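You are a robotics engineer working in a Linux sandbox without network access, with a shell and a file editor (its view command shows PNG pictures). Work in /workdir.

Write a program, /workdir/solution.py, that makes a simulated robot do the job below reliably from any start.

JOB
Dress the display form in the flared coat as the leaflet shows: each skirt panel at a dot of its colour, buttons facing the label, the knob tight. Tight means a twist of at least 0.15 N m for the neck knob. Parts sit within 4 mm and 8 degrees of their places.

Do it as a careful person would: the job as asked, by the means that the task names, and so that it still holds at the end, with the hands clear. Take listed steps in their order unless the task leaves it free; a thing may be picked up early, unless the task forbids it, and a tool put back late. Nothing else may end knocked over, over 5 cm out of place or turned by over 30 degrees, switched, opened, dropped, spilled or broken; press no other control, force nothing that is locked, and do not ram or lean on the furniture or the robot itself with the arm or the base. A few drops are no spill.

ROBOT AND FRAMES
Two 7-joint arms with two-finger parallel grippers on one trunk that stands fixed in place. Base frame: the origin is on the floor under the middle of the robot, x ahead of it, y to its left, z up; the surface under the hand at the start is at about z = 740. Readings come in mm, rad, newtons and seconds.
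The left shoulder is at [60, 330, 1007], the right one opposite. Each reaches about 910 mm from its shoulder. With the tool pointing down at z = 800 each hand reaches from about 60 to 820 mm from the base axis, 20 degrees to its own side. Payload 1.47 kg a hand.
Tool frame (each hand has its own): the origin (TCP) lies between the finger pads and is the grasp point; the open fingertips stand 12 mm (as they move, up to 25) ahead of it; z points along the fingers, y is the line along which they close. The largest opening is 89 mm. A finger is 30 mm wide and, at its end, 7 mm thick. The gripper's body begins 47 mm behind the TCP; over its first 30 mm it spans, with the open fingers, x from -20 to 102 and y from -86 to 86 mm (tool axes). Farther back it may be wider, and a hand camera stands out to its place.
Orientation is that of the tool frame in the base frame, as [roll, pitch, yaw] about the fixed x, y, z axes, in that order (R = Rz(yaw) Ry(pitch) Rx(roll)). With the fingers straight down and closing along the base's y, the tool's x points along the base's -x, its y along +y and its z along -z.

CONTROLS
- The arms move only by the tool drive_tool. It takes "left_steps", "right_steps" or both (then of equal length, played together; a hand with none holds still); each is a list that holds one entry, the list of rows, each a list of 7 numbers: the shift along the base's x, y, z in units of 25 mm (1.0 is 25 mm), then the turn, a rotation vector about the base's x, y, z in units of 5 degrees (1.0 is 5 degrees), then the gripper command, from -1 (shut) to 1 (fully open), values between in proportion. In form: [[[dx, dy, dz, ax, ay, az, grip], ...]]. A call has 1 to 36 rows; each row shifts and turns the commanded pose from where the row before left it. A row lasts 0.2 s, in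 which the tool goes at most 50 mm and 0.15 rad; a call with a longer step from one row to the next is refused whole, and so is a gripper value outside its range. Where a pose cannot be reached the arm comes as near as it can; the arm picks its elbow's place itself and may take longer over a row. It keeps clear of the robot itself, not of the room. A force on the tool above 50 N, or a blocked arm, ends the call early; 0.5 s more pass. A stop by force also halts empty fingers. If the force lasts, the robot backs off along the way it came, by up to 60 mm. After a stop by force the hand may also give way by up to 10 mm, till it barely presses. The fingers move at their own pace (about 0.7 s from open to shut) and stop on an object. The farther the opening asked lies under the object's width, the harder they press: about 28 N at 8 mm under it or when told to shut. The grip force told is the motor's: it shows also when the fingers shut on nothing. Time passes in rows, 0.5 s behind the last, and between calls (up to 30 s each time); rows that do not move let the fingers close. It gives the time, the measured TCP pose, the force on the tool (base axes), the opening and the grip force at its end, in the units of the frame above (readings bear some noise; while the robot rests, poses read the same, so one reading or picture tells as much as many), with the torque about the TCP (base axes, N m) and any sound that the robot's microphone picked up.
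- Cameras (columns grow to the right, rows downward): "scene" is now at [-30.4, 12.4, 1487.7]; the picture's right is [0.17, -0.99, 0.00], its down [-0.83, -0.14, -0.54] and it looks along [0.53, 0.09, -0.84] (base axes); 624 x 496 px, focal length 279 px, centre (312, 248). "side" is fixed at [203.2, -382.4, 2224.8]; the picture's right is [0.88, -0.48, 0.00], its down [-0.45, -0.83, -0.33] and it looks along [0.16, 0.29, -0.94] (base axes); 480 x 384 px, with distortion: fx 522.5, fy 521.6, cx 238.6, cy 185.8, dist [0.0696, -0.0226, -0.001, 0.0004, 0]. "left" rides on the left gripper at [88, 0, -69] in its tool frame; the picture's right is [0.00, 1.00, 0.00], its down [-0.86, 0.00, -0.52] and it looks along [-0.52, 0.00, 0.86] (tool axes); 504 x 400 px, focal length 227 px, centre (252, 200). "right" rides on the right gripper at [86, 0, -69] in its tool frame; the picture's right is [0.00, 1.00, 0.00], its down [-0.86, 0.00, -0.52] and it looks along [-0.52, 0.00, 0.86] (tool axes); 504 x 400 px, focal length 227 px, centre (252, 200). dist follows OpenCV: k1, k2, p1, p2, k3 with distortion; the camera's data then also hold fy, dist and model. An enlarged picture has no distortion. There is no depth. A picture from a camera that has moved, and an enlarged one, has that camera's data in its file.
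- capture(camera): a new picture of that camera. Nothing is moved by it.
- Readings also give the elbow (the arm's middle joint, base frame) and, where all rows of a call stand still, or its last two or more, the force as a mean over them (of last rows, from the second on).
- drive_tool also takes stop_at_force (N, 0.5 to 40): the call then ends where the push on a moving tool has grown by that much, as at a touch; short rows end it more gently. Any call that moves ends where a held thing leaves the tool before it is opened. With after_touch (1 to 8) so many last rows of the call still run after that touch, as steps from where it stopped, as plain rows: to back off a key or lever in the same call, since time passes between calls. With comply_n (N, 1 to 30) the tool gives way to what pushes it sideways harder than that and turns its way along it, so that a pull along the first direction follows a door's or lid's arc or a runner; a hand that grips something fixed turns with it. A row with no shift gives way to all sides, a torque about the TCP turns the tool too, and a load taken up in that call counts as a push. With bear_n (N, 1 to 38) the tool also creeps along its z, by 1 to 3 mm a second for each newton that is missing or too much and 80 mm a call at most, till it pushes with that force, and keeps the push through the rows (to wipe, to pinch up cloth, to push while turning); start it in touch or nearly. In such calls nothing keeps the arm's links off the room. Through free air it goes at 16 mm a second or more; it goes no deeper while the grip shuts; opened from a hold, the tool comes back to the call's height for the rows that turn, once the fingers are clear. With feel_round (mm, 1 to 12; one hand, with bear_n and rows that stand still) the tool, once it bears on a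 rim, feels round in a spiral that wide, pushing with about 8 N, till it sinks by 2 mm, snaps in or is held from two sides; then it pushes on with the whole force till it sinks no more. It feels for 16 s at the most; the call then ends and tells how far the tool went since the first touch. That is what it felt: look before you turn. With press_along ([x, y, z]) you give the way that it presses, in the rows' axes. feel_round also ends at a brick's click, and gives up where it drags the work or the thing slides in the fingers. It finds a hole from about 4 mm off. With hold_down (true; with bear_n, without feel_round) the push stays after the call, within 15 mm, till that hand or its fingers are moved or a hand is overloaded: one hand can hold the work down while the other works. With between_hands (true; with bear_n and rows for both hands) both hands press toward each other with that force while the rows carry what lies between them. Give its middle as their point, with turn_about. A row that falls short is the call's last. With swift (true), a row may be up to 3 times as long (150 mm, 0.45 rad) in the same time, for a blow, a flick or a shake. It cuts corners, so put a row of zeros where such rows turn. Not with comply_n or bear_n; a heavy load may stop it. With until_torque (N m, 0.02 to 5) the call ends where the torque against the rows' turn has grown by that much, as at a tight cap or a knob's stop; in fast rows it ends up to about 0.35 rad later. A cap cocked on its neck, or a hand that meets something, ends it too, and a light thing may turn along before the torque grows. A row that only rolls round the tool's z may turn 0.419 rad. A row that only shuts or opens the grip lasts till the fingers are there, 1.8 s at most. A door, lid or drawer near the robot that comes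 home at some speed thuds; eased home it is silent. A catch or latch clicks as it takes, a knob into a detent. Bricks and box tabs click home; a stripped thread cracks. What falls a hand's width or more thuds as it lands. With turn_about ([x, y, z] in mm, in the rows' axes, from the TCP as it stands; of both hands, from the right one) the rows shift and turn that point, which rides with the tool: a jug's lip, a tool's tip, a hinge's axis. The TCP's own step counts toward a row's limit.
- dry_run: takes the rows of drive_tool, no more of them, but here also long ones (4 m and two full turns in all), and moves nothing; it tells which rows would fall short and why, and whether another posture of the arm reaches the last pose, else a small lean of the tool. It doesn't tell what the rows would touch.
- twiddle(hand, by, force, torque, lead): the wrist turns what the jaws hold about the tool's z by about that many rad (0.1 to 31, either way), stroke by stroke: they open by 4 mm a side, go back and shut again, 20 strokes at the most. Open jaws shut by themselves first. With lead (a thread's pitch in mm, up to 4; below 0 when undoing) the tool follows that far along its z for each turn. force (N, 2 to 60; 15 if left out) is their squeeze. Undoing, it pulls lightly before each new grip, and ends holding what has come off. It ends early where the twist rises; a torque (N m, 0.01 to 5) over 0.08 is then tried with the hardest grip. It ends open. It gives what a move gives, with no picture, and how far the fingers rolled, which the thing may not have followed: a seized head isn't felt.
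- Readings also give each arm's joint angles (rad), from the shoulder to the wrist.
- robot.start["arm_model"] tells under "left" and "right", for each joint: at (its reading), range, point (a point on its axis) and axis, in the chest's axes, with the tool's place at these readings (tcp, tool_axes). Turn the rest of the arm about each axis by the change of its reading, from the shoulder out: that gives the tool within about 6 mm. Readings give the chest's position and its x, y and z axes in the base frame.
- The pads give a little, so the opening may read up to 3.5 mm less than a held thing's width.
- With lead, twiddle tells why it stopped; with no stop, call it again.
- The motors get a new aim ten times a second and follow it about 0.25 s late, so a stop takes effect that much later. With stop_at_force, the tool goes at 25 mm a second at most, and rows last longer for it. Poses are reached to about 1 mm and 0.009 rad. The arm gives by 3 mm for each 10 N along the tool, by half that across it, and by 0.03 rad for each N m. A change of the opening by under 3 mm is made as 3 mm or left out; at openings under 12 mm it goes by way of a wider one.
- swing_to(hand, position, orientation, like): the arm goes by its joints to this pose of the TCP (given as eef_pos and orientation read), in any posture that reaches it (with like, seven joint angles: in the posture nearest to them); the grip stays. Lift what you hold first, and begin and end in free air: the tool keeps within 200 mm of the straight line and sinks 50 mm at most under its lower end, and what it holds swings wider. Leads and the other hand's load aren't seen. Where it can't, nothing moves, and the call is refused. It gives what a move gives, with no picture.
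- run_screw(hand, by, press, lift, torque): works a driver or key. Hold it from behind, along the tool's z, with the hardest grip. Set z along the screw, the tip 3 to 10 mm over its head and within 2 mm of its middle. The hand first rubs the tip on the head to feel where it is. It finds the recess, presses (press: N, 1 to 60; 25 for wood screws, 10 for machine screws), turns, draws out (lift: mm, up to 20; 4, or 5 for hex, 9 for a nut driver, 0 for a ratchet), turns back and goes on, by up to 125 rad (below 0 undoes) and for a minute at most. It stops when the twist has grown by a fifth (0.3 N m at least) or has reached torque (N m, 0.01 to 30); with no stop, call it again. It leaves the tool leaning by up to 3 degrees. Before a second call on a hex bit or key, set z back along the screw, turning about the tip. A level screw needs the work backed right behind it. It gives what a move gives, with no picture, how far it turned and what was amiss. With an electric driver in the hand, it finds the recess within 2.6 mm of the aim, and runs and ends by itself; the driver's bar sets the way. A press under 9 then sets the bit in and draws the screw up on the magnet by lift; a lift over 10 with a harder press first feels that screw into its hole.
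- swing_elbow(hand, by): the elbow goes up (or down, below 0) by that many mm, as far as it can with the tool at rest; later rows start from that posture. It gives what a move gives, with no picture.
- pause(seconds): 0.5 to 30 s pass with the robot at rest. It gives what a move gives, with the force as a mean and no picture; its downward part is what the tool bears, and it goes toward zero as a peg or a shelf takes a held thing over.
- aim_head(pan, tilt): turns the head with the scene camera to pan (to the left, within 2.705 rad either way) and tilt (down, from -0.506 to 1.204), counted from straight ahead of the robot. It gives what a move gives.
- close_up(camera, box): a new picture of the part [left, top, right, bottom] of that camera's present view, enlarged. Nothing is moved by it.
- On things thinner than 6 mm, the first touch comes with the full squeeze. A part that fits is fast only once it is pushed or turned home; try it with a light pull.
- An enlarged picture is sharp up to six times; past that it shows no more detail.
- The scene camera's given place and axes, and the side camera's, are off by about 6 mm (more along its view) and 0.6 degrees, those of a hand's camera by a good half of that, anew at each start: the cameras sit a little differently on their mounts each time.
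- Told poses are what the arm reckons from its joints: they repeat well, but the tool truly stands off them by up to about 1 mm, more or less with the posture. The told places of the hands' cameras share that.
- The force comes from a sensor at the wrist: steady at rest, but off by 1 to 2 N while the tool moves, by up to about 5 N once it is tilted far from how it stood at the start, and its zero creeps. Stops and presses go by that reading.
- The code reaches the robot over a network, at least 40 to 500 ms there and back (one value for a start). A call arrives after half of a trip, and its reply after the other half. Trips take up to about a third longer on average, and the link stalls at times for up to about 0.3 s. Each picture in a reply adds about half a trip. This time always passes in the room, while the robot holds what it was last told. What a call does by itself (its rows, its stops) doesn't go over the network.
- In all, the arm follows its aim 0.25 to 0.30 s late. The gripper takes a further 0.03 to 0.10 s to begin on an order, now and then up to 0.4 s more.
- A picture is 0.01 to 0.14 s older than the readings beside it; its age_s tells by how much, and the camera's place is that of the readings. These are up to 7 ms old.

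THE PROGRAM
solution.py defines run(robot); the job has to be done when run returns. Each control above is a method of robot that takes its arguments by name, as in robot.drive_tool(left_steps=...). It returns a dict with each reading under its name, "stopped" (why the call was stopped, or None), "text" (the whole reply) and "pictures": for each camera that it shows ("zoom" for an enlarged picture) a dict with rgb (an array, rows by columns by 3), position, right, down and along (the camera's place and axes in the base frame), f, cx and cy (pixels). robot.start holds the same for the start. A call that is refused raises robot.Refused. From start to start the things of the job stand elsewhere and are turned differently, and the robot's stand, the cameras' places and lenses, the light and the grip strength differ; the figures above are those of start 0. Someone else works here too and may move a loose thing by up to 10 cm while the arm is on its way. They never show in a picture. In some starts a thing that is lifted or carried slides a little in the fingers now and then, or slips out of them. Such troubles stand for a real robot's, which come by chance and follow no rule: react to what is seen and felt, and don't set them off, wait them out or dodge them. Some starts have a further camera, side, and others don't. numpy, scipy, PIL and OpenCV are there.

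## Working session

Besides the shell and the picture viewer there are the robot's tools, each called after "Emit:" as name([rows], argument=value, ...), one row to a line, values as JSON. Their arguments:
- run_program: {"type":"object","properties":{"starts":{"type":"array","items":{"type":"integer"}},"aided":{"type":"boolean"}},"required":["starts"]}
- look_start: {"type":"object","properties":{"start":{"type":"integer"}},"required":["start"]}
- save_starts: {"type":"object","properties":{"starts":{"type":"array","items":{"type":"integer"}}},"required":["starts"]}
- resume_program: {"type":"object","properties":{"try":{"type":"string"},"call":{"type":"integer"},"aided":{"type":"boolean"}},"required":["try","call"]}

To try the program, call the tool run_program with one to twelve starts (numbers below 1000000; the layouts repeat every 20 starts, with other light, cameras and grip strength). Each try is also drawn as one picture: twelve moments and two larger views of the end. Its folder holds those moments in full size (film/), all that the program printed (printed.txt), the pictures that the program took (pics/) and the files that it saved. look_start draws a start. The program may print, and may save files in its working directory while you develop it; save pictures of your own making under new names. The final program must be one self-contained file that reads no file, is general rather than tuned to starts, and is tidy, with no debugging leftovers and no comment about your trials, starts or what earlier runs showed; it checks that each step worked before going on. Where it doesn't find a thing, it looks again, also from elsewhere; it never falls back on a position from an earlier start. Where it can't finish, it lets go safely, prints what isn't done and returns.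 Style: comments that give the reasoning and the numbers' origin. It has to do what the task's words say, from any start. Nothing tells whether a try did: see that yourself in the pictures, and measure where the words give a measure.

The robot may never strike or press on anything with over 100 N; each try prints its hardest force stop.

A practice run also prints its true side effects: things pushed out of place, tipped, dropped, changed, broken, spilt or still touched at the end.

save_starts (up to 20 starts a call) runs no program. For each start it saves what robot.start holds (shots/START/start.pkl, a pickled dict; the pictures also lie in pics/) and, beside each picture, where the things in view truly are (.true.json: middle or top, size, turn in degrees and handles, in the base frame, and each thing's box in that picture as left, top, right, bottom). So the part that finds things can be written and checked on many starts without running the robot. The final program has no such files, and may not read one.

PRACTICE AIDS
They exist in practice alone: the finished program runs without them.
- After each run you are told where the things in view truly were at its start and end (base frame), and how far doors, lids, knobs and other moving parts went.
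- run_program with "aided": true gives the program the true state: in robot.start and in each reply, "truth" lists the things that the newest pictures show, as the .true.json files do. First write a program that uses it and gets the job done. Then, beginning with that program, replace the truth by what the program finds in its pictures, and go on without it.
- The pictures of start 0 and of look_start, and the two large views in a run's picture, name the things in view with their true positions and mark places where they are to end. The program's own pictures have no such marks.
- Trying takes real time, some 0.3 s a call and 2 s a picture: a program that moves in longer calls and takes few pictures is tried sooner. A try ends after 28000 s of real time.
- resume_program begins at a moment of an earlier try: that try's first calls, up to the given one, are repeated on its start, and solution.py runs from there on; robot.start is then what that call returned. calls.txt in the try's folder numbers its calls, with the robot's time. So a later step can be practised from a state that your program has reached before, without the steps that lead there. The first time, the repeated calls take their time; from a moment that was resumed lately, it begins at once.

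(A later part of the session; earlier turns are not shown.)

```bash
cd /workdir; cat src/a_geometry.py src/b_vision.py
```

```text
from collections import namedtuple
from contextlib import suppress

import cv2
import numpy as np
from scipy.spatial.transform import Rotation

# Lengths are in mm, angles in rad, and poses are 4 x 4 matrices in the base frame.
X, Y, Z = np.eye(3)
DEG = np.pi / 180
HANDS = ("left", "right")


class Failed(Exception):
    """A step did not work and cannot be made good where it stands."""


def unit(v):
    v = np.asarray(v, float)
    return v / (np.linalg.norm(v, axis=-1, keepdims=True) + 1e-12)


def pose(p=(0, 0, 0), R=None):
    T = np.eye(4)
    T[:3, 3] = p
    if R is not None:
        T[:3, :3] = R
    return T


def spin(rotvec):
    return Rotation.from_rotvec(rotvec).as_matrix()


def shift(x=0.0, y=0.0, z=0.0):
    return pose((x, y, z))


def turn(axis, angle):
    return pose(R=spin(np.asarray(axis) * angle))


def axes(z, x):
    """The rotation with this z axis whose x axis lies as near to x as it can."""
    z = unit(z)
    x = unit(np.asarray(x, float) - z * np.dot(x, z))
    return np.column_stack([x, np.cross(z, x), z])


def inv(T):
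    return pose(-T[:3, :3].T @ T[:3, 3], T[:3, :3].T)


def apply(T, points):
    return np.asarray(points, float) @ T[:3, :3].T + T[:3, 3]


def rotvec(R):
    return Rotation.from_matrix(R[:3, :3]).as_rotvec()


def twist(T):
    return np.r_[T[:3, 3], rotvec(T)]


def gap(A, B):
    """Distance and angle between two poses."""
    d = twist(inv(A) @ B)
    return np.linalg.norm(d[:3]), np.linalg.norm(d[3:])


def between(A, B, t):
    return pose(A[:3, 3] + t * (B[:3, 3] - A[:3, 3]),
                spin(t * rotvec(B[:3, :3] @ A[:3, :3].T)) @ A[:3, :3])


def heading(azimuth, elevation=0.0):
    return np.array([np.cos(azimuth) * np.cos(elevation), np.sin(azimuth) * np.cos(elevation),
                     np.sin(elevation)])


def yaw_of(T):
    return np.arctan2(T[1, 0], T[0, 0])


def upright(T):
    return pose(T[:3, 3]) @ turn(Z, yaw_of(T))


def wrap(angle):
    return (angle + np.pi) % (2 * np.pi) - np.pi
# ---------------------------------------------------------------------------------------------
# Measuring: the edges of a known shape are laid over the edges in the pictures
# ---------------------------------------------------------------------------------------------

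def ring(rx, z, ry=None, n=32, at=(0, 0), phase=0.0):
    a = phase + 2 * np.pi * np.arange(n) / n
    return np.column_stack([at[0] + rx * np.cos(a), at[1] + (ry or rx) * np.sin(a), np.full(n, z)])


def rectangle(x0, x1, y0, y1, z):
    return np.array([[x0, y0, z], [x1, y0, z], [x1, y1, z], [x0, y1, z]], float)


def tints(rgb):
    """log(R / G) and log(G / B), which shade leaves alone, and the brightness log(G)."""
    return np.log(rgb + 4.0) @ np.array([[1, 0, 0], [-1, 1, 1], [0, -1, 0]])


# The range of each colour's tints, with the camera's cast taken off so that the mat reads MAT_TINT.
RED, GOLD, BROWN, PALE, GREEN, ANY = range(6)
TINTS = np.array([(0.45, 3, -1, 0.28, 0, 9), (-0.2, 0.7, 0.56, 3, 0, 9), (0.17, 0.48, 0.2, 0.62, 0, 9),
                  (-0.04, 0.21, 0.0, 0.38, 4.2, 9), (-0.5, -0.07, -0.1, 0.35, 0, 9), (-9, 9, -9, 9, -9, 9)])
MAT_TINT = np.array([-0.155, 0.155, 4.45])


class Shape:
    """Convex solids, which hide what lies behind them, and the edges that a camera can see."""

    def __init__(self):
        self.solids = []
        self.edges = np.zeros((0, 13))     # two ends, the normals of both sides, sharp or not
        self.hoops = []                    # each solid's rings of corners

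    def _add_edges(self, a, b, n1, n2, sharp):
        self.edges = np.vstack([self.edges, np.column_stack([a, b, n1, n2, sharp])])

    def loft(self, *rings, soft=(), T=None):
        """A convex solid skinned over rings of points. The soft rings show only as its outline."""
        P = np.array(rings if T is None else [apply(T, r) for r in rings], float)
        Q, middle = np.roll(P, -1, 1), P.mean((0, 1))
        side = unit(np.cross(Q[1:] - P[:-1], P[1:] - Q[:-1]))
        side *= np.sign(np.sum(side * (P[:-1] + Q[1:] - 2 * middle), -1, keepdims=True))
        caps = [unit(np.cross(P[k], Q[k]).sum(0)) for k in (0, -1)]
        caps = [c * np.sign(c @ (P[k, 0] - middle)) for c, k in zip(caps, (0, -1))]
        normals = np.vstack([side.reshape(-1, 3), caps])
        points = P.reshape(-1, 3)
        self.solids.append((normals, (points @ normals.T).max(0), middle,
                            np.linalg.norm(points - middle, axis=1).max()))
        self.hoops.append(P)
        bands = [np.tile(caps[0], (P.shape[1], 1)), *side, np.tile(caps[1], (P.shape[1], 1))]
        parts = [(P[k], Q[k], bands[k], bands[k + 1], k not in soft) for k in range(len(P))]
        parts += [(P[k], P[k + 1], side[k], np.roll(side[k], 1, 0), True) for k in range(len(P) - 1)]
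        for a, b, n1, n2, hard in parts:
            self._add_edges(a, b, n1, n2, hard & (np.sum(n1 * n2, 1) < np.cos(28 * DEG)))
        return self

    def box(self, x0, x1, y0, y1, z0, z1, **how):
        return self.loft(rectangle(x0, x1, y0, y1, z0), rectangle(x0, x1, y0, y1, z1), **how)

    def line(self, points, normal, closed=True):
        """A painted border or the rim of a hole, on a face with this normal."""
        a, b = np.asarray(points, float), np.roll(points, -1, 0)
        if not closed:
            a, b = a[:-1], b[:-1]
        n = np.tile(unit(normal), (len(a), 1))
        self._add_edges(a, b, n, n, np.ones(len(a)))
        return self

    def skin(self, pitch):
        """Points all over the surface, about one in each cube of that pitch."""
        points = []
        for P in self.hoops:
            hoops = [np.broadcast_to(P[0].mean(0), P[0].shape), *P, np.broadcast_to(P[-1].mean(0), P[0].shape)]
            for a, b in zip(hoops, hoops[1:]):
                band = np.linspace(a, b, int(1.5 * np.linalg.norm(b - a, axis=1).max() / pitch) + 2)
                beside = np.roll(band, 1, 1)
                count = int(1.5 * np.linalg.norm(beside - band, axis=2).max() / pitch) + 2
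                points.append(np.linspace(band, beside, count).reshape(-1, 3))
        points = np.vstack(points)
        return points[np.unique(np.round(points / pitch) @ [1e8, 1e4, 1], return_index=True)[1]]

    def distance(self, points):
        """How far points lie outside the solids, at least: the farthest of a solid's planes."""
        least = np.full(points.shape[:-1], 500.0)
        for normals, offsets, middle, radius in self.solids:
            d = np.linalg.norm(points - middle, axis=-1) - radius
            near = d < 90
            d[near] = np.maximum(d[near], (points[near] @ normals.T - offsets).max(-1, initial=-99))
            least = np.minimum(least, d)
        return least

    def hides(self, points, eye):
        """Which points are hidden from the eye. Solids shrink a little so as not to hide their own edges."""
        hidden = np.zeros(len(points), bool)
        near = passes(np.array([(*middle, radius) for _, _, middle, radius in self.solids]), points, eye)
        for k in np.flatnonzero(near.any(0)):
            normals, offsets, _, _ = self.solids[k]
            i = np.flatnonzero(near[:, k] & ~hidden)
            room, rate = offsets - 0.08 - points[i] @ normals.T, (eye - points[i]) @ normals.T
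            t = room / np.where(np.abs(rate) < 1e-9, 1e-9, rate)
            enter = np.where(rate < -1e-9, t, 0).max(1, initial=0)
            hidden[i] = enter < np.where(rate >= -1e-9, t, 1).min(1, initial=1)
        return hidden


def passes(balls, points, eye):
    """For each point and each ball (centre, radius): whether the line of sight meets the ball."""
    centres, rays = balls[:, :3] - eye, points - eye
    length = np.linalg.norm(rays, axis=1, keepdims=True)
    along = rays @ centres.T / length
    t = np.clip(along, 0, length)
    return np.sum(centres ** 2, 1) - 2 * t * along + t * t < balls[:, 3] ** 2


class Balls:
    """The robot's own parts, as far as they block a camera's sight."""

    def __init__(self, balls):
        self.balls = balls

    def hides(self, points, eye):
        centres, radii = self.balls[:, :3] - eye, self.balls[:, 3]
        distance, hidden = np.linalg.norm(centres, axis=1), np.zeros(len(points), bool)
        for i in range(0, len(points), 4000):
            # Only balls in the cone of these rays count, and not the one round the camera itself.
            rays = unit(points[i:i + 4000] - eye)
            axis = unit(rays.mean(0))
            cone = np.arccos(np.clip(rays @ axis, -1, 1)).max() + np.arcsin(np.minimum(radii / distance, 1))
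            near = (np.arccos(np.clip(unit(centres) @ axis, -1, 1)) <= cone) & (distance > radii + 15)
            hidden[i:i + 4000] = passes(self.balls[near], points[i:i + 4000], eye).any(1)
        return hidden


class Link:
    """One pose in a chain of poses. With a sigma (mm and rad, in its own axes) a fit may move it."""

    def __init__(self, T, sigma=None):
        # The rotation is squared up, or rounding errors would grow from one fit to the next.
        self.prior = self.T = pose(T[:3, 3], spin(rotvec(T)))
        self.sigma = None if sigma is None else np.repeat(sigma, 6 // len(sigma)).astype(float)
        self.spread = self.sigma


def chained(links):
    T = np.eye(4)
    for link in links:
        T = T @ link.T
    return T


class Body:
    def __init__(self, shape, *links):
        self.shape = shape
        self.links = [k if isinstance(k, Link) else Link(k) for k in links]

    @property
    def T(self):
        return chained(self.links)


class View:
    """A picture, the chain of poses that leads to its camera, and the bodies that may block its sight."""

    def __init__(self, picture, links, blockers=(), cast=(0, 0, 0)):
        self.rgb, self.cast = picture["rgb"], cast
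        self.f = picture["f"]
        self.centre = np.array([picture["cx"], picture["cy"]]) - 0.5    # pixel centres at whole numbers
        self.size = np.array(self.rgb.shape[1::-1])
        self.links, self.blockers = list(links), list(blockers)
        # The square root evens out the grain between dark and light, and lifts edges in shadow.
        smooth = cv2.GaussianBlur(16 * np.sqrt(self.rgb.astype(np.float32) + 8), (0, 0), 0.9)
        self.gx = cv2.Scharr(smooth, -1, 1, 0) / 32
        self.gy = cv2.Scharr(smooth, -1, 0, 1) / 32
        self.grain = max(0.25, float(np.median(np.linalg.norm(self.gx, axis=2))))

    @property
    def T(self):
        return chained(self.links)

    def project(self, points):
        c = apply(inv(self.T), points)
        return self.f * c[..., :2] / np.maximum(c[..., 2:], 1) + self.centre

    def scale(self, point):
        """Pixels to the millimetre at a point."""
        return self.f / np.linalg.norm(point - self.T[:3, 3])

    def inside(self, pixels, border=3):
        return np.all((pixels > border) & (pixels < self.size - 1 - border), -1)

    def blocked(self, points, but=None):
        hidden = np.zeros(len(points), bool)
        for other in self.blockers:
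            if other is not but:
                back = inv(other.T)
                hidden |= other.shape.hides(apply(back, points), apply(back, self.T[:3, 3]))
        return hidden

    def sample(self, points, but=None):
        """The tints at these points, and which of the points the picture shows."""
        pixels = self.project(points)
        rgb = cv2.remap(self.rgb, pixels.astype(np.float32).reshape(len(points), -1, 2), None, cv2.INTER_LINEAR)
        seen = self.inside(pixels)
        seen[seen] = ~self.blocked(points[seen], but)
        return tints(rgb).reshape(points.shape) - self.cast, seen

    def surface(self, body, points):
        """The same for points on a body, given in its axes."""
        tint, seen = self.sample(apply(body.T, points), body)
        return tint, seen & ~body.shape.hides(points, apply(inv(body.T), self.T[:3, 3]))

    def colours(self, points, but=None):
        """How well the picture shows each of the colours at these points, and which of them it shows."""
        tint, seen = self.sample(points, but)
        margins = [(np.minimum(tint - t[0::2], t[1::2] - tint) / [0.08, 0.08, 0.4]).min(-1) for t in TINTS]
        return np.clip(0.5 + np.stack(margins, -1), 0, 1).astype(np.float32), seen

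    def outline(self, body, step=6.0):
        """Points every few pixels along the body's visible edges: in the body's axes, in the picture,
        and the edge's normal there."""
        T, e = body.T, body.shape.edges
        eye = apply(inv(T), self.T[:3, 3])
        sight = unit(eye - (e[:, :3] + e[:, 3:6]) / 2)
        f1, f2 = np.sum(sight * e[:, 6:9], 1), np.sum(sight * e[:, 9:12], 1)
        ids = np.flatnonzero(((f1 > 0) != (f2 > 0)) | ((e[:, 12] > 0) & (np.minimum(f1, f2) > 0.1)))
        span = self.project(apply(T, e[ids, 3:6])) - self.project(apply(T, e[ids, :3]))
        count = np.minimum(np.linalg.norm(span, axis=1) / step + ids * 0.618 % 1, 300).astype(int)
        along = np.concatenate([np.zeros(0)] + [(np.arange(n) + 0.5) / n for n in count if n])
        ids, span = np.repeat(ids, count), np.repeat(span, count, 0)
        points = e[ids, :3] + along[:, None] * (e[ids, 3:6] - e[ids, :3])
        world = apply(T, points)
        pixels = self.project(world)
        keep = self.inside(pixels) & (apply(inv(self.T), world)[:, 2] > 20)
        if keep.any():
            keep[keep] = ~body.shape.hides(points[keep], eye)
            keep[keep] = ~self.blocked(world[keep], body)
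        return points[keep], pixels[keep], unit(span[keep]) @ [[0, 1], [-1, 0]]

    def contrast(self, pixels, normals):
        """How strongly the colour changes across each edge point, as a mean along the edge."""
        shape, total = pixels.shape[:-1], 0
        normals = np.broadcast_to(normals, pixels.shape).reshape(shape[0], -1, 2).astype(np.float32)
        pixels = pixels.reshape(shape[0], -1, 2)
        for t in (-1.5, 0, 1.5):
            at = (pixels + t * normals[..., ::-1] * [1, -1]).astype(np.float32)
            total = total + (cv2.remap(self.gx, at, None, cv2.INTER_CUBIC) * normals[..., :1]
                             + cv2.remap(self.gy, at, None, cv2.INTER_CUBIC) * normals[..., 1:])
        return np.linalg.norm(total / 3, axis=-1).reshape(shape)

    def clarity(self, contrast):
        """0 where there is only grain, near 1 at a plain edge."""
        return np.clip(1 - 1.5 * self.grain / (contrast + 1e-6), 0, 1) ** 2

    def edges_near(self, pixels, normals, reach):
        """The nearest clear edge on each normal: its pixel and its weight."""
        offsets = np.arange(-reach - 1, reach + 1.01, 0.5)
        c = self.contrast(pixels[:, None] + offsets[:, None] * normals[:, None], normals[:, None])
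        peak = (c[:, 1:-1] >= c[:, :-2]) & (c[:, 1:-1] > c[:, 2:])
        merit = peak * self.clarity(c[:, 1:-1]) * c[:, 1:-1] ** 0.4 * np.exp(-(offsets[1:-1] / reach) ** 2)
        k, i = merit.argmax(1) + 1, np.arange(len(c))
        before, top, after = c[i, k - 1], c[i, k], c[i, k + 1]
        at = offsets[k] + 0.25 * np.clip((after - before) / (2 * top - before - after + 1e-9), -1, 1)
        return pixels + at[:, None] * normals, self.clarity(top) * peak[i, k - 1]


def fit(pairs, doubt=2.0, step=6.0, free=None):
    """Moves the free links till the bodies' edges lie on those of the pictures (Gauss-Newton with
    Tukey weights). pairs holds (view, body). The search for edges narrows from doubt (mm) to two
    pixels. Gives for each pair the share of its edge points that found an edge, and their number."""
    free = free or list({id(k): k for view, body in pairs for k in view.links + body.links
                         if k.sigma is not None}.values())
    column = {id(k): 6 * i for i, k in enumerate(free)}
    firmness = np.concatenate([k.sigma for k in free]) ** -2.0
    for reach_mm in (*np.geomspace(doubt, 0.4, 3 + int(doubt ** 0.7)), 0):
        matches = []
        for view, body in pairs:
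            points, pixels, normals = view.outline(body, step)
            if len(points):
                reach = np.clip(np.ceil(reach_mm * view.scale(apply(body.T, points.mean(0)))), 2, 30)
                matches.append((points, normals, reach, *view.edges_near(pixels, normals, reach)))
            else:
                matches.append(None)
        for cut in (1.6, 1.2, 0.9, 0.8):
            H = np.diag(firmness)
            g = -firmness * np.concatenate([twist(inv(k.prior) @ k.T) for k in free])
            report = []
            for (view, body), match in zip(pairs, matches):
                if match is None:
                    report.append((0.0, 0))
                    continue
                points, normals, reach, found, weight = match
                world, camera = apply(body.T, points), view.T
                c = apply(inv(camera), world)
                miss = np.sum((found - view.project(world)) * normals, 1)
                slope = np.column_stack([normals, -np.sum(normals * c[:, :2], 1) / c[:, 2]])
                slope = (slope * view.f / c[:, 2:]) @ camera[:3, :3].T
                J = np.zeros((len(points), len(g)))
                for sign, links in ((1, body.links), (-1, view.links)):
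                    F = np.eye(4)
                    for k in links:
                        F = F @ k.T
                        if id(k) in column:
                            s = sign * slope @ F[:3, :3]
                            J[:, column[id(k)]:column[id(k)] + 6] += np.hstack(
                                [s, np.cross(apply(inv(F), world), s)])
                # An edge point is good to about 0.7 px, and the shapes to about 0.2 mm.
                variance = 0.7 ** 2 + (0.2 * view.f / c[:, 2]) ** 2
                w = weight * np.clip(1 - (miss / (cut * reach)) ** 2, 0, 1) ** 2 / variance
                H += J.T @ (J * w[:, None])
                g += J.T @ (w * miss)
                report.append((float(np.mean((np.abs(miss) < 1.3) & (weight > 0.3))), len(points)))
            for k, d in zip(free, np.linalg.solve(H, g).reshape(-1, 6)):
                k.T = k.T @ pose(d[:3], spin(d[3:]))
    for k, spread in zip(free, np.sqrt(np.diag(np.linalg.inv(H))).reshape(-1, 6)):
        k.spread = spread
    return report


def slide(view, body, link, doubt, step=5.0):
    """Finds the shift in the picture, up to doubt (mm), at which the body's edges agree best with it,
    and moves link by that much. This brings a rough guess into the range of fit."""
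    points, pixels, normals = view.outline(body, step)
    if len(points) < 10:
        return
    pick = np.linspace(0, len(points) - 1, min(len(points), 260)).astype(int)
    pixels, normals, best = pixels[pick], normals[pick], np.zeros(2)
    reach = doubt * view.scale(apply(body.T, points.mean(0)))
    for half, pitch in ((reach, max(1.5, reach / 20)), (2.0, 0.5)):
        line = np.arange(-half, half + 0.01, pitch)
        grid = best + np.stack(np.meshgrid(line, line), -1).reshape(-1, 2)
        c = view.contrast(pixels[:, None] + grid, normals[:, None])
        best = grid[np.argmax((view.clarity(c) * np.minimum(c, 12) ** 0.5).mean(0))]
    depth = apply(inv(view.T), apply(body.T, points))[:, 2]
    displace(view, body, link, view.T[:3, :3] @ np.r_[best / view.f / np.mean(1 / depth), 0])


def displace(view, body, link, move):
    """Shifts the body relative to the view by moving a link of either."""
    links, sign = (body.links, 1) if link in body.links else (view.links, -1)
    frame = chained(links[:links.index(link) + 1])
    link.T = link.T @ pose(sign * frame[:3, :3].T @ move)


def home_in(view, body, link, doubt):
    """Lays a large body on a picture by moving one link. Parallel edges can trap a fit that starts at
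    the wrong distance, so it starts at several. Gives the share of the edges that were found."""
    start, ray, tries = link.T, unit(body.T[:3, 3] - view.T[:3, 3]), []
    for depth in np.linspace(-doubt, doubt, 2 * int(doubt / 7) + 1):
        link.T = start
        displace(view, body, link, depth * ray)
        slide(view, body, link, doubt)
        tries.append((fit([(view, body)], 3, free=[link])[0][0], link.T))
    share, link.T = max(tries, key=lambda t: t[0])
    return share


def survey_grid(centre, count, pitch):
    line = pitch * np.arange(-count, count + 1)
    return centre + np.stack([*np.meshgrid(line, line, indexing="ij"), np.zeros((len(line),) * 2)], -1)


def colour_search(view, kind, rests, centre, half):
    """Finds a kind of thing by its colours, within half (mm) of a spot on the ground. The picture is
    laid flat on the ground, and so is the thing's painted likeness as the camera would see it in
    each of these ways to lie. Gives (score, pose) for the best place and turn of each."""
    pitch, eye = 2.5, view.T[:3, 3]

    def flat(points):
        on_ground = eye + (points - eye) * (centre[2] - eye[2]) / np.minimum(points[:, 2:] - eye[2], -30)
        return np.round((on_ground - centre)[:, :2] / pitch).astype(int)

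    n, stamps = int(half / pitch), []
    for rest in rests:
        upward = np.argsort(apply(rest, kind.skin)[:, 2])
        period = kind.period if rest[2, 2] > 0.99 or rest[2, 2] < -0.99 else 2 * np.pi
        for yaw in np.linspace(0, period, int(period * kind.radius / 9) + 1, endpoint=False):
            T = pose(centre) @ turn(Z, yaw) @ rest
            stamps.append((T, upward))
    reach = max(np.abs(flat(apply(T, kind.skin[::7]))).max() for T, _ in stamps) + 10
    if reach > 250:
        return []
    likeness, seen = view.colours(survey_grid(centre, n + reach, pitch))
    likeness[~seen] = 0.25
    around = np.where(seen, 1 - 0.75 * likeness[..., kind.main], 0.6).astype(np.float32)
    found = []
    for T, upward in stamps:
        spots = flat(apply(T, kind.skin[upward]))
        low = spots.min(0) - 3
        stamp = np.full(spots.max(0) - low + 4, 255, np.uint8)
        stamp[tuple((spots - low).T)] = kind.colours[upward]
        body = cv2.morphologyEx(np.uint8(stamp != 255), cv2.MORPH_CLOSE, np.ones((2, 2)))
        rim = cv2.dilate(body, np.ones((7, 7))) - cv2.dilate(body, np.ones((3, 3)))
        (i, j), (h, w) = low + reach, stamp.shape
        total, weights = 0, 0
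        for image, mask in [(likeness[..., c], stamp == c) for c in range(ANY)] + [(around, rim)]:
            if mask.sum() > 5:
                mean = cv2.matchTemplate(image[i:i + h + 2 * n, j:j + w + 2 * n], np.float32(mask / mask.sum()), cv2.TM_CCORR)
                total, weights = total + mask.sum() ** 0.3 * np.log(np.maximum(mean, 0.02)), weights + mask.sum() ** 0.3
        score = np.exp(total / weights)
        # What stands above the ground moves farther in the flattened picture than the thing does.
        step = pitch * (1 - 1.3 * (apply(T, kind.middle) - centre)[2] / (eye - centre)[2])
        for u, v in np.argwhere((score > 0.4) & (score == cv2.dilate(score, np.ones((9, 9))))):
            found.append((float(score[u, v]), shift((u - n) * step, (v - n) * step) @ T))
    return found
```

```bash
cd /workdir; cat src/c_parts.py src/d_arm.py | head -c 29500
```

```text
# ---------------------------------------------------------------------------------------------
# The kit. All sizes were measured by fitting these shapes to enlarged pictures.
# ---------------------------------------------------------------------------------------------

FLARE = 53 / 125            # the form's cone narrows from 80 to 27 mm over its 125 mm
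FACE = 36 * DEG             # and has ten faces
BASE, WAIST, STUD_END = 16.0, 125.0, 255.0
HEM = 120.7                 # how far a panel hangs below its tab


class Kind:
    """A kind of thing. paint gives the colour of points on it, downs the ways that it can lie (what
    points down, in its own axes; first as in the kit), tips the same for poses from which it tips over
    into a handier way, and period the turn about its z after which it looks the same."""

    def __init__(self, name, shape, paint, downs=(-Z,), tips=(), period=2 * np.pi, bulk=None, pitch=1.5):
        self.name, self.shape, self.period, self.bulk = name, shape, period, bulk or shape
        self.skin = shape.skin(pitch)
        self.colours = paint(*self.skin.T)
        self.main = np.bincount(self.colours, minlength=6)[:ANY].argmax()
        self.middle = (self.skin.min(0) + self.skin.max(0)) / 2
        self.radius = np.linalg.norm(self.skin - self.middle, axis=1).max()
        self.hull = self.bulk.skin(self.radius / 4)
        self.rests, self.tips = ([self.resting(down) for down in ways] for ways in (downs, tips))

    def resting(self, down):
        """Its pose on the level z = 0, with its middle over the origin."""
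        T = pose(R=axes(-np.array(down, float), X if abs(unit(down)[0]) < 0.99 else Z).T) @ pose(-self.middle)
        return shift(z=-apply(T, self.skin)[:, 2].min()) @ T

    def lying(self, T):
        """The way of lying that is nearest to the pose T."""
        return max(self.rests, key=lambda rest: rest[2, :3] @ T[2, :3])


def form_shape():
    corner = 1 / np.cos(FACE / 2)
    s = Shape().loft(ring(100, -BASE, n=48), ring(100, -2, n=48), ring(98, 0, n=48))
    s.loft(ring(80 * corner, 0, n=10, phase=FACE / 2), ring(27 * corner, WAIST, n=10, phase=FACE / 2))
    s.loft(rectangle(-3.5, 3.5, -6, 6, WAIST), rectangle(-3.5, 3.5, -6, 6, 231), rectangle(-2.3, 2.3, -4.8, 4.8, 236))
    s.loft(ring(2.8, 235.5, n=12), ring(2.8, STUD_END - 1, n=12), ring(1.8, STUD_END, n=12), soft=(1,))
    for k in range(10):
        pin = 19.5 * heading(k * FACE)
        s.loft(*(ring(r, WAIST + z, at=pin, n=10) for r, z in ((1.5, -0.5), (1.5, 5.7), (0.65, 8))), soft=(1,))
        s.line(ring(4, 0.3, at=dot(k), n=12), Z)
    return s


def dot(face):
    """Each face's dot lies on the base, 8.7 degrees beside the face's middle."""
    return 92.5 * heading(face * FACE + 8.7 * DEG) + 0.3 * Z


def panel_shape():
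    """The origin lies under the hole in the tab; x points outward and z up when the panel hangs."""
    def at(z, out):
        return 7.5 - FLARE * z + out

    def half_width(z):
        return 8.36 - 0.1383 * z

    s, tab = Shape(), np.array([[-5.6, -4.1, 0], [9.8, -8.36, 0], [9.8, 8.36, 0], [-5.6, 4.1, 0]])
    s.loft(*(rectangle(at(z, 0.23), at(z, 2.33), -half_width(z), half_width(z), z) for z in (0, -HEM)), soft=(0,))
    s.loft(*(rectangle(at(z, 2.33), at(z, 12), -5.05, 5.05, z) for z in (-12, -HEM)))
    s.loft(tab, tab + 2 * Z).line(ring(2.25, 2, n=16), Z)
    for z in (-106.6, -102.55, -99.7):      # the borders of the gold hem and stripe
        s.line([(at(z, 12), -5, z), (at(z, 12), 5, z)], (1, 0, FLARE), False)
        for side in (-1, 1):
            s.line([(at(z, 2.33), side * 5, z), (at(z, 2.33), side * half_width(z), z)], (1, 0, FLARE), False)
    return s


def bodice_shape():
    """The origin lies in the middle of the waist, and x points toward the buttons."""
    rings = [ring(rx, z, ry) for z, rx, ry in (
        (0, 23.05, 26.9), (14, 24.75, 29.5), (28, 26.3, 32.2), (42, 27.55, 35.05), (54, 26.7, 37.25),
        (64, 24.45, 38.55), (74, 19.7, 39.65), (82.8, 13.5, 38.5))]
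    s = Shape().loft(*rings, soft=range(1, 8)).loft(ring(11, 82.8), ring(11, 98.8), ring(10, 99.8))
    s.line(rectangle(-3.95, 3.95, -6.45, 6.45, 99.8), Z)
    for side in (-1, 1):
        s.line(rectangle(-4.3, 4.3, side * 30 - 1.6, side * 30 + 1.6, 82.8), Z)
        s.line([(r[0, 0] + 0.2, side * 5.05, r[0, 2]) for r in rings], X, False)
    return s


TUBE = shift(21.9) @ turn(Y, -9.85 * DEG)       # the axis of a sleeve's tube


def sleeve_shape(s=None, T=np.eye(4)):
    """The origin lies under the shoulder plate, at the root of the tab; x points outward."""
    def plate(z, inset):
        corner = ring(2 - inset, z, n=16)[4:9] + [-2.9, 6.85, 0]
        return np.vstack([[22, 8.85 - inset, z], corner, corner[::-1] * [1, -1, 1], [22, inset - 8.85, z]])

    s = (s or Shape()).loft(plate(0, 0.8), plate(1.2, 0), plate(3.3, 0), plate(4.8, 1.2), soft=range(4), T=T)
    s.loft(ring(8.95, -84.1, n=24), ring(10.75, -4.1, n=24), ring(8.05, 2.7, n=24), soft=(1, 2), T=T @ TUBE)
    s.loft(ring(8.1, -96, n=24), ring(8.9, -84.1, n=24), T=T @ TUBE)
    return s.loft(*(rectangle(-x, x, -y, y, z) for x, y, z in ((1.4, 4, 0), (1.4, 4, -16), (0.4, 2, -20))), T=T)


STAND = (-12, 12, -20, 20, 0, 111.5)
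HOOKS = [shift(0, side * 12, 111.7) @ turn(Z, side * np.pi / 2) @ turn(Y, DEG) for side in (-1, 1)]


def leaflet_shape():
    """An A3 card that leans back on a foot, printed with a grid of 4 x 3 pictures."""
    lean = turn(Y, 32 * DEG)
    s = Shape().box(0, 2, -210, 210, 3, 300, T=lean)
    lines = [[(0, -200, z), (0, 200, z)] for z in (9, 96, 183, 270)] + [[(0, y, 96), (0, y, 270)] for y in range(-200, 201, 100)]
    for line in lines:
        s.line(apply(lean, line), -lean[:3, 0], False)
    return s


def ring_shape(profile, bore=None):
    s = Shape().loft(*(ring(r, z) for z, r in profile), soft=range(1, len(profile) - 1))
    return s.line(ring(bore, profile[-1][0]), Z) if bore else s


def ring_paint(colour, bore):
    return lambda x, y, z: np.where(np.hypot(x, y) < bore, ANY, colour)


def panel_kind(name, colour):
    """Only its front has the gold hem. Rib up, it rests on the hem and the tip of its tab; rib down, it
    lies flat on the rib or tips to either side."""
    down = np.array([-0.882, 0, -0.471])
    return Kind(name, panel_shape(), lambda x, y, z: np.where((z < -104) & (x + FLARE * z > 8.5), GOLD, colour),
                [down, (1, 0, FLARE), (0.86, 0.35, 0.37), (0.86, -0.35, 0.37)],
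                [spin(tilt * DEG * Y) @ down for tilt in (-45, -60, -72)])


FORM = Kind("form", form_shape(), lambda x, y, z: np.where(z < 0.1, BROWN, np.where(z < WAIST + 0.1, PALE, ANY)),
            period=FACE, pitch=2.5,
            bulk=Shape().loft(ring(101, -BASE, n=20), ring(101, 0, n=20)).box(-3.5, 3.5, -6, 6, WAIST, 236)
            .loft(ring(84.1, 0, n=10, phase=FACE / 2), ring(28.4, WAIST, n=10, phase=FACE / 2))
            .loft(ring(22, WAIST, n=10), ring(22, WAIST + 8, n=10)).box(-3, 3, -3, 3, 236, STUD_END))
PANELS = {RED: panel_kind("red panel", RED), PALE: panel_kind("cream panel", PALE)}
BELT = Kind("belt", ring_shape([(0, 28.9), (8, 28.9), (12, 27.9)], 8.1), ring_paint(GOLD, 8), period=0)
BODICE = Kind("bodice", bodice_shape(), lambda x, y, z: np.where(
    z > 83.5, np.where(np.hypot(x, y) < 8, ANY, PALE), np.where((x > 0) & (np.abs(y) < 5) & (z < 82), GOLD, RED)),
    [-Z, (1, 0, -0.04), (-1, 0, -0.04)], pitch=2.0)
SLEEVE = Kind("sleeve", sleeve_shape(), lambda x, y, z: np.where(z < -82, GOLD, np.where((x < 2) & (z < -1), ANY, PALE)),
              [(-0.07, 1, -0.04), (-0.07, -1, -0.04)],
              [TUBE[:3, :3] @ (0, side * np.cos(a), np.sin(a)) for a in (58 * DEG, 68 * DEG) for side in (1, -1)])
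RACK = Kind("sleeve stand", sleeve_shape(sleeve_shape(Shape().box(*STAND), HOOKS[0]), HOOKS[1]),
            lambda x, y, z: np.where((np.abs(y) < 20.5) & (z < 111.6), BROWN, np.where(z < 29, GOLD, PALE)),
            period=np.pi, bulk=Shape().box(*STAND), pitch=2.0)
COLLAR = Kind("collar", ring_shape([(0, 15.95), (11.8, 15.95)], 12), ring_paint(GOLD, 12), [-Z, X], period=0)
DISC = Kind("neck disc", ring_shape([(0, 14.45), (2.5, 15), (6.4, 15), (8.9, 14.45)], 3.5),
            ring_paint(BROWN, 3.5), period=0)
KNOB = Kind("knob", Shape().loft(ring(8.3, 0), ring(10.9, 2.6), ring(12.6, 5.5), ring(12.8, 13), ring(12, 18.1),
                                 ring(6.4, 21.6), soft=(1, 2, 5)).loft(ring(6.4, 21.3, n=16), ring(3, 26.1, n=16)),
            lambda x, y, z: np.where(z > 13, GOLD, ANY), [-Z, X], period=0)      # its lower half mirrors the mat
# ---------------------------------------------------------------------------------------------
# The arms: kinematics, clearance and motion
# ---------------------------------------------------------------------------------------------

def block(T, half):
    """An obstacle, given as its distance from points: a box about the pose T."""
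    back = inv(T)

    def distance(points):
        out = np.abs(apply(back, points)) - half
        return np.linalg.norm(np.maximum(out, 0), axis=-1) + np.minimum(out.max(-1), 0)
    return distance


def column(T, r0, r1, height):
    """An obstacle: a cone or cylinder that stands on the pose T."""
    back, slope = inv(T), height / np.hypot(height, r0 - r1)

    def distance(points):
        p = apply(back, points)
        side = (np.hypot(p[..., 0], p[..., 1]) - np.interp(p[..., 2], (0, height), (r0, r1))) * slope
        end = np.maximum(-p[..., 2], p[..., 2] - height)
        return np.hypot(np.maximum(side, 0), np.maximum(end, 0)) + np.minimum(np.maximum(side, end), 0)
    return distance


def clearance(balls, obstacles):
    """The least gap between balls (..., n, 4: centre and radius) and the obstacles."""
    least = np.full(balls.shape[:-2], 500.0)
    for distance in obstacles:
        least = np.minimum(least, (distance(balls[..., :3]) - balls[..., 3]).min(-1))
    return least


def ball_gap(a, b):
    d = np.linalg.norm(a[..., :, None, :3] - b[..., None, :, :3], axis=-1)
    return (d - a[..., :, None, 3] - b[..., None, :, 3]).min((-1, -2))


def carried(balls, R, p):
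    centres = np.einsum("...ij,nj->...ni", R, balls[:, :3]) + p[..., None, :]
    return np.concatenate([centres, np.broadcast_to(balls[:, 3:], centres.shape[:-1] + (1,))], -1)


def placed(balls, T):
    return carried(balls, T[..., :3, :3], T[..., :3, 3])


def about(axis, angle):
    """Rotations about the y (1) or the z (2) axis for an array of angles."""
    i, j = (axis + 1) % 3, (axis + 2) % 3
    R = np.zeros(np.shape(angle) + (3, 3))
    R[..., axis, axis] = 1
    R[..., i, i] = R[..., j, j] = np.cos(angle)
    R[..., j, i], R[..., i, j] = np.sin(angle), -np.sin(angle)
    return R


OPEN = 89.0


def tip(width):
    """How far the fingertips stand ahead of the TCP. They ride on 55 mm cranks, which gives the
    12 mm (open) to 25 mm of the robot's description."""
    return np.sqrt(55.0 ** 2 - (width / 2 - 9.0) ** 2) - 30.0


def hand_balls(width):
    """Balls that cover the gripper and its camera, in the tool's axes, drawn from pictures of it.
    Those at the fingers are small, since the fingers work close to things."""
    end = tip(width)
    out, back = (np.interp(width, (0, 45, OPEN), v) for v in ((42, 60, 76), (44, 51, 66)))     # the knuckles
    balls = [(0, 0, -140, 44), (93, 0, -82, 25), (70, 0, -96, 14), (50, 0, -110, 16), (24, 0, -60, 15), (45, 0, -68, 18)]
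    for s in (-1, 1):
        y = s * width / 2
        balls += [(0, s * 18, -112, 39), (0, s * 26, -86, 30), (0, s * 10, -66, 23), (0, s * 31, -66, 23),
                  (-43, s * 8, -90, 20), (-43, s * 8, -110, 20), (0, s * out, -back, 15),
                  (0, s * (24 + out / 2), -back - 11, 14), (0, y + s * 27, end - 62, 15), (0, y + s * 11, end - 49, 15)]
        balls += [(x, y + s * 9, end - d, 6.5) for x in (-4, 4) for d in (14, 24, 34)]
        balls += [(x, y + s * 3.8, end - d, 3.9) for x in (-11.8, -6, 0, 6, 11.8) for d in (3.8, 10, 18, 27, 37)]
    return np.array(balls, float)


class Arm:
    # The links at zero joint angles, as the arm model in robot.start gives them: shoulder to elbow,
    # elbow to wrist, wrist to TCP. The odd joints turn about z, the even ones about y.
    UPPER, FORE, HAND = np.array([[52.5, 0, 293], [-77.5, 0, 342.5], [-76, 0, 247]])
    FLIP = np.diag([-1.0, -1, 1])
    # Either arm waits out to its side, pointing down, clear of the other's work and of the head's sight.
    REST = np.array([-1.25, -0.2, 0, 1.75, 0, 1.6, 0])
    # Balls that cover the right arm's links, drawn from pictures; the left arm is its mirror image.
    BALLS = [np.array(b, float) for b in (
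        [(0, -30, 100, 80), (0, 0, 170, 62), (25, 0, 235, 60), (52, 0, 293, 62)],
        [(0, -75, 0, 58), (-45, -60, 50, 60), (-77, -20, 110, 58), (-77, 0, 170, 52)],
        [(0, -5, -140, 50), (0, -42, -100, 42), (0, -70, -50, 38), (0, -60, 0, 46)],
        [(0, -5, 0, 48), (0, 18, 0, 44), (-40, 0, 5, 46), (-76, 0, 0, 46), (-76, 0, 35, 46), (-76, 0, 70, 43)])]

    def __init__(self, rig, name):
        self.rig, self.name = rig, name
        model = rig.now["arm_model"][name]
        self.side = 1 if name == "left" else -1
        self.shoulder = np.add(rig.now["chest position"], model["point"][0])
        self.limits = np.array(model["range"]).T
        self.limits[1, 3] = 2.9         # folded farther, the forearm comes too near the arm's own base
        self.signs = np.where(np.arange(7) % 2, 1.0, np.sign(model["axis"][0][2]))
        self.order = OPEN               # the opening last asked for
        self.load = np.zeros((0, 4))    # balls round what the hand holds, in the tool's axes
        self.aim = self.tool            # the pose last asked for
        self.barred = []                # postures that it has failed to reach
        self._links = [Link(np.eye(4))]
        self.told_mount = inv(self.tool) @ camera_pose(rig.now["pictures"][name])
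        self.mount = Link(self.told_mount)      # where its camera sits on the tool

    def reading(self, what):
        return np.array(self.rig.now[f"{self.name}_{what}"], float)

    @property
    def tool(self):
        return pose(self.reading("eef_pos"), Rotation.from_euler("xyz", self.reading("orientation")).as_matrix())

    @property
    def links(self):
        """The tool's pose for fits: it truly stands off the told one by about 0.5 mm and 0.1 degree."""
        if max(gap(self._links[0].prior, self.tool) * np.array([1, 200])) > 0.15:
            self._links = [Link(self.tool, (0.5, 0.0015))]
        return self._links

    @property
    def q(self):
        return self.reading("joint angles")

    @property
    def width(self):
        return float(self.reading("width"))

    @property
    def holds(self):
        return self.width >= self.order + 3

    @property
    def other(self):
        return self.rig.arms["right" if self.name == "left" else "left"]

    # --- kinematics

    def frames(self, q):
        """For postures (..., 7): the axes after each joint, and elbow, wrist, TCP and tool axes."""
        q, R = np.asarray(q) * self.signs, [np.eye(3)]
        for j in range(7):
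            R.append(R[-1] @ about(1 if j % 2 else 2, q[..., j]))
        elbow = self.shoulder + R[3] @ self.UPPER
        wrist = elbow + R[4] @ self.FORE
        return R, elbow, wrist, wrist + R[6] @ self.HAND, R[7] @ self.FLIP

    def tool_at(self, q):
        return pose(*self.frames(q)[3:])

    def postures(self, T, step=0.025):
        """All postures that reach T. The last joint is stepped through its range. That fixes the
        wrist, its distance gives the elbow's angle, and the forearm has to be square to joint 6."""
        q7 = np.arange(*self.limits[:, 6], step)
        R6 = T[:3, :3] @ self.FLIP @ about(2, -q7)
        wrist = T[:3, 3] - R6 @ self.HAND - self.shoulder
        a, b, d = np.linalg.norm(self.UPPER), np.linalg.norm(self.FORE), np.linalg.norm(wrist, axis=1)
        bend = (d * d - a * a - b * b) / (2 * a * b)
        q7, R6, wrist, d, bend = (v[np.abs(bend) < 1] for v in (q7, R6, wrist, d, bend))
        q4 = np.arccos(bend) + np.arctan2(*self.UPPER[::2]) - np.arctan2(*self.FORE[::2])
        line = (about(1, -q4) @ self.UPPER + self.FORE) / d[:, None]
        u, axis6 = unit(wrist), R6[:, :, 1]
        part = np.sum(u * axis6, 1)
        across = unit(axis6 - part[:, None] * u)
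        cos = -line[:, 2] * part / (line[:, 0] * np.sqrt(1.000001 - part ** 2))
        found = []
        for way in (1, -1):
            m = cos[:, None] * across + way * np.sqrt(np.clip(1 - cos * cos, 0, 1))[:, None] * np.cross(u, across)
            z4, x4 = line[:, 2:] * u + line[:, :1] * m, line[:, :1] * u - line[:, 2:] * m
            R4 = np.stack([x4, np.cross(z4, x4), z4], -1)
            R3, M = R4 @ about(1, -q4), np.swapaxes(R4, 1, 2) @ R6
            for s in (1, -1):
                q = self.signs * np.column_stack([
                    np.arctan2(s * R3[:, 1, 2], s * R3[:, 0, 2]), s * np.arccos(np.clip(R3[:, 2, 2], -1, 1)),
                    np.arctan2(s * R3[:, 2, 1], -s * R3[:, 2, 0]), q4, np.arctan2(-M[:, 0, 1], M[:, 1, 1]),
                    np.arctan2(-M[:, 2, 0], M[:, 2, 2]), q7])
                found.append(q[(np.abs(cos) <= 1) & (self.slack(q) > 0.06)])
        return np.concatenate(found)

    def may_reach(self, T):
        """A quick first test: the wrist lies on a circle round the tool's axis, the arm spans 649 mm."""
        p = apply(inv(T), self.shoulder)
        return np.hypot(np.hypot(p[0], p[1]) + self.HAND[0], p[2] + self.HAND[2]) < 649

    def slack(self, q):
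        return np.minimum(q - self.limits[0], self.limits[1] - q).min(-1)

    def link_balls(self, q):
        R, elbow, wrist, _, _ = self.frames(q)
        bases = (np.broadcast_to(self.shoulder, elbow.shape), elbow, wrist, wrist)
        return np.concatenate([carried(b * [1, -self.side, 1, 1], R[3 + i], bases[i])
                               for i, b in enumerate(self.BALLS)], -2)

    def balls(self):
        """The whole arm as it stands, drawn large enough to fill the gaps between the links' balls."""
        shoulder = [(*(self.shoulder + z * Z), 95) for z in (-150, -75, 0, 50)]
        return np.vstack([shoulder, self.link_balls(self.q) + (0, 0, 0, 14), placed(hand_balls(self.width), self.tool)])

    def rough_balls(self, q):
        """The links and four balls for the hand: enough to keep the robot clear of itself."""
        hand = np.array([(0, 0, -110, 58), (88, 0, -69, 24), (0, 48, -35, 52), (0, -48, -35, 52)], float)
        _, _, _, p, R = self.frames(q)
        return np.concatenate([self.link_balls(q), carried(hand, R, p)], -2)

    def room_for_links(self, q, obstacles, other):
        """The least gap between the links and the room, or within the robot, for postures (n, 7), with the
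        other arm in the posture other. The robot's own guard keeps the two arms' balls 85 mm apart."""
        balls = self.rough_balls(q)
        trunk = [column(pose(self.shoulder - 300 * Z), 75, 90, 370)]
        mast = [column(shift(-45, 0, 700), 55, 55, 900), column(shift(-30, 0, 1400), 130, 130, 250)]
        return np.min([clearance(balls[:, :-4], obstacles), clearance(balls, mast), clearance(balls[:, 8:], trunk) - 25,
                       ball_gap(balls[:, -4:], balls[:, :11]), ball_gap(balls[:, 12:], balls[:, :3]),
                       ball_gap(balls, self.other.rough_balls(other)) - 85], 0)

    def best_postures(self, T, obstacles, near=None, other=None, count=1):
        """The most comfortable clear postures at T with their costs: far from the joints' limits and
        from singular postures, the elbow up, and not far from the posture near."""
        q = self.postures(T)
        for barred in self.barred:
            q = q[np.abs(q - barred).max(1) > 0.5]
        if not len(q):
            return []
        R, elbow, wrist, p, _ = self.frames(q)
        cost = (12 * np.clip(0.35 - self.slack(q), 0, 1) + 5 * np.clip(0.85 - q[:, 3], 0, 1)
                + np.clip(1150 - elbow[:, 2], 0, 500) / 120 + np.clip(200 - self.side * elbow[:, 1], 0, 500) / 100)
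        if near is not None:
            cost += 0.25 * np.abs(q - near).sum(1)
        order = np.argsort(cost)
        order = np.r_[order[:24:2], order[24::max(1, len(q) // 30)]]
        q, cost = q[order], cost[order]
        joints = np.stack([R[j + 1][order][:, :, 1 if j % 2 else 2] for j in range(7)], 1)
        pivots = np.stack([np.broadcast_to(self.shoulder, (len(q), 3))] * 3
                          + [elbow[order], wrist[order], wrist[order], p[order]], 1)
        jacobian = np.concatenate([np.cross(joints, T[:3, 3] - pivots) / 300, joints], -1)
        room = self.room_for_links(q, obstacles, self.other.q if other is None else other)
        cost += 25 * np.clip(0.15 - np.linalg.svd(jacobian, compute_uv=False)[:, -1], 0, 1)
        cost += np.clip(45 - room, 0, 45) / 15
        chosen = []
        for i in np.argsort(cost):
            if room[i] > 10 and all(np.abs(q[i] - c).max() > 0.7 for c, _ in chosen) and len(chosen) < count:
                chosen.append((q[i], cost[i]))
        return chosen

    def follow(self, q, path, obstacles, other):
        """The posture in which straight moves from q through these poses end, or None if they can't."""
        for T in path:
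            start = self.tool_at(q)
            distance, angle = gap(start, T)
            n = int(max(distance / 50, angle / 0.3)) + 1
            for i in range(1, n + 1):
                options = self.postures(between(start, T, i / n), 0.015)
                if not len(options):
                    return None
                moved = np.linalg.norm(options - q, axis=1)
                q = options[moved.argmin()]
                if moved.min() > 0.75 or self.room_for_links(q[None], obstacles, other)[0] < 6:
                    return None
        return q

    # --- motion

    def room(self, q, obstacles):
        """The least gap for the whole arm and its load. The robot guards against itself as well, so
        less room is asked for there."""
        _, _, _, p, R = self.frames(q)
        hand = carried(np.vstack([hand_balls(self.width), self.load]), R, p)
        return np.min([clearance(hand, obstacles), clearance(self.link_balls(q), obstacles),
                       self.room_for_links(q, [], self.other.q) + 15], 0)

    def strays(self, *route):
        """How far the TCP leaves the box between the ends of a route of postures. What slips out of the
        hand should fall a short way, and onto the table, so this is kept small."""
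        p = self.frames(np.vstack([np.linspace(a, b, 12) for a, b in zip(route, route[1:])]))[3]
        return np.linalg.norm(p - np.clip(p, np.minimum(p[0], p[-1]), np.maximum(p[0], p[-1])), axis=1).max()

    def route(self, goal, obstacles, seed=0):
        """Postures that lead from here to the goal with 25 mm to spare (14 if need be), except near the
        ends, or None. Postures above the ends, and then some picked at random between them, are joined
        to those that can be reached from either end."""
        ends, rng = np.array([self.q, goal]), np.random.default_rng(seed)
        margins, spare = self.room(ends, obstacles) - 3, 25

        def clear(a, b):
            q = np.linspace(a, b, int(np.abs(b - a) @ [700, 700, 500, 550, 300, 320, 110] / 22) + 3)
            needed = np.minimum((margins + 20 * np.abs(q[:, None] - ends).sum(2)).min(1), spare)
            return all(np.all(self.room(q[k::3], obstacles) >= needed[k::3]) for k in (1, 0, 2))

        trees, best, least = [[[end]] for end in ends], None, np.inf
        if clear(*ends):
            best, least = list(ends), self.strays(*ends)
        above = [self.follow(end, [shift(z=rise) @ self.tool_at(end)], [], self.other.q) for rise in (60, 130, 220) for end in ends]
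        anchors = [q for q in above if q is not None] + list(ends)
        for i in range(1000):
            if best and (not len(self.load) or least < 40 + i / 3):
                break
            spare = 25 if i < 200 else 14
            a, b = rng.choice(anchors, 2)
            via = a + rng.uniform(-0.1, 1.1) * (b - a) + rng.normal(size=7) * min(0.1 + i / 600, 1.0)
            if i % 200 < len(anchors) - 2:
                via = anchors[i % 200]
            elif i % 3 == 2:
                via = trees[i % 2][rng.integers(len(trees[i % 2]))][-1] + 0.3 * rng.normal(size=7)
            if self.slack(via) < 0.06 or via[3] < 0.6 or self.strays(ends[0], via, goal) > least or self.room(via[None], obstacles) < spare:
                continue
            halves = []
            for tree in trees:
                nearest = min(tree, key=lambda way: np.abs(way[-1] - via).sum())
                for way in tree[:1] + [nearest] * (nearest is not tree[0]):
                    if clear(way[-1], via):
                        halves.append(way)
                        tree.append(way + [via])
                        break
            if len(halves) == 2 and self.strays(*(route := halves[0] + [via] + halves[1][::-1])) < least:
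                best, least = route, self.strays(*route)
        return best and best[1:]

    def swing(self, goal, obstacles):
        """Goes to a posture along a clear route. Where a leg on the way is refused or ends in another
        posture, a new route is planned from there."""
        for seed in range(3):
            if np.abs(goal - self.q).max() < 0.01:
                return
            route = self.route(goal, obstacles, seed)
            if route is None:
                break
            if all(self._leg(q) for q in route[:-1]):
                if self._leg(goal):
                    return
                break
        self.barred.append(goal)
        raise Failed(f"there is no clear way for the {self.name} arm")

    def _leg(self, q, halvings=5):
        """swing_to chooses its own way once the joints' straight way strays or sinks too far, so a leg
        is halved till it stays well inside those bounds, and also where swing_to refuses it."""
        start, T = self.q, self.tool_at(q)
        p = self.frames(np.linspace(start, q, 15))[3]
        strays = np.linalg.norm(p - np.linspace(p[0], p[-1], 15), axis=1).max()
        if strays < 110 and p[:, 2].min() > min(p[0, 2], p[-1, 2]) - 25:
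            try:
                reply = self.rig.call("swing_to", hand=self.name, position=T[:3, 3].tolist(), like=q.tolist(),
                                      orientation=Rotation.from_matrix(T[:3, :3]).as_euler("xyz").tolist())
                self.aim = self.tool if reply["stopped"] else T
                if reply["stopped"]:
                    raise Failed(f"the {self.name} arm's swing ended early: {reply['stopped']}")
                return np.abs(self.q - q).max() < 0.7
            except self.rig.robot.Refused:
                if np.abs(q - start).max() < 0.3 or not halvings:       # so short a leg is as good as straight
                    return self.move(T) and gap(self.tool, T)[0] < 6
        return halvings > 0 and self._leg((start + q) / 2, halvings - 1) and self._leg(q, halvings - 1)

    def drive(self, steps, **options):
        """Plays steps (shift in mm, rotation vector in rad) at the opening last asked for. Tells
        whether they ran to their end."""
        rows = [[*(s[:3] / 25), *(s[3:] / (5 * DEG)), 2 * self.order / OPEN - 1] for s in steps]
        for i in range(0, len(rows), 36):
            if self.rig.call("drive_tool", **{f"{self.name}_steps": [np.array(rows[i:i + 36]).tolist()]}, **options)["stopped"]:
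                self.aim = self.tool
                return False
        return True

    def move(self, *path, speed=100.0, trim=False, **options):
        """Straight moves through these poses at about so many mm a second. The robot adds each row to
        its last aim, not to where the tool is; trim makes up for what the tool has lagged behind."""
        here, steps = self.aim, []
        if trim or max(gap(here, self.tool) * np.array([1, 100])) > 2.5:
            here = self.tool
        for T in path:
            step = np.r_[T[:3, 3] - here[:3, 3], rotvec(T[:3, :3] @ here[:3, :3].T)]
            n = int(max(np.linalg.norm(step[:3]), 200 * np.linalg.norm(step[3:])) / (0.2 * speed)) + 1
            steps += [step / n] * n
            self.aim = pose(self.aim[:3, 3] + step[:3], spin(step[3:]) @ self.aim[:3, :3])
            here = T
        if max(gap(self.aim, here) * np.array([1, 100])) > 2.5:
            self.aim = here
        return self.drive(steps, **options)

    def grip(self, width):
        if width != self.order:
            self.order = float(np.clip(width, 0, OPEN))
            self.drive([np.zeros(6)])
        return self.width


def camera_pose(picture):
    return pose(picture["position"], axes(picture["along"], picture["right"]))


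class Rig:
    """The robot with its newest readings."""

    def __init__(self, robot):
        self.robot, self.now = robot, dict(robot.start)
        self.arms = {name: Arm(self, name) for name in HANDS}

    def call(self, control, **arguments):
        reply = getattr(self.robot, control)(**arguments)
        self.now.update(reply)
        return reply
```

```bash
cd /workdir; cat src/c_parts.py src/d_arm.py | tail -c +29501
```

```text
(no output)
```

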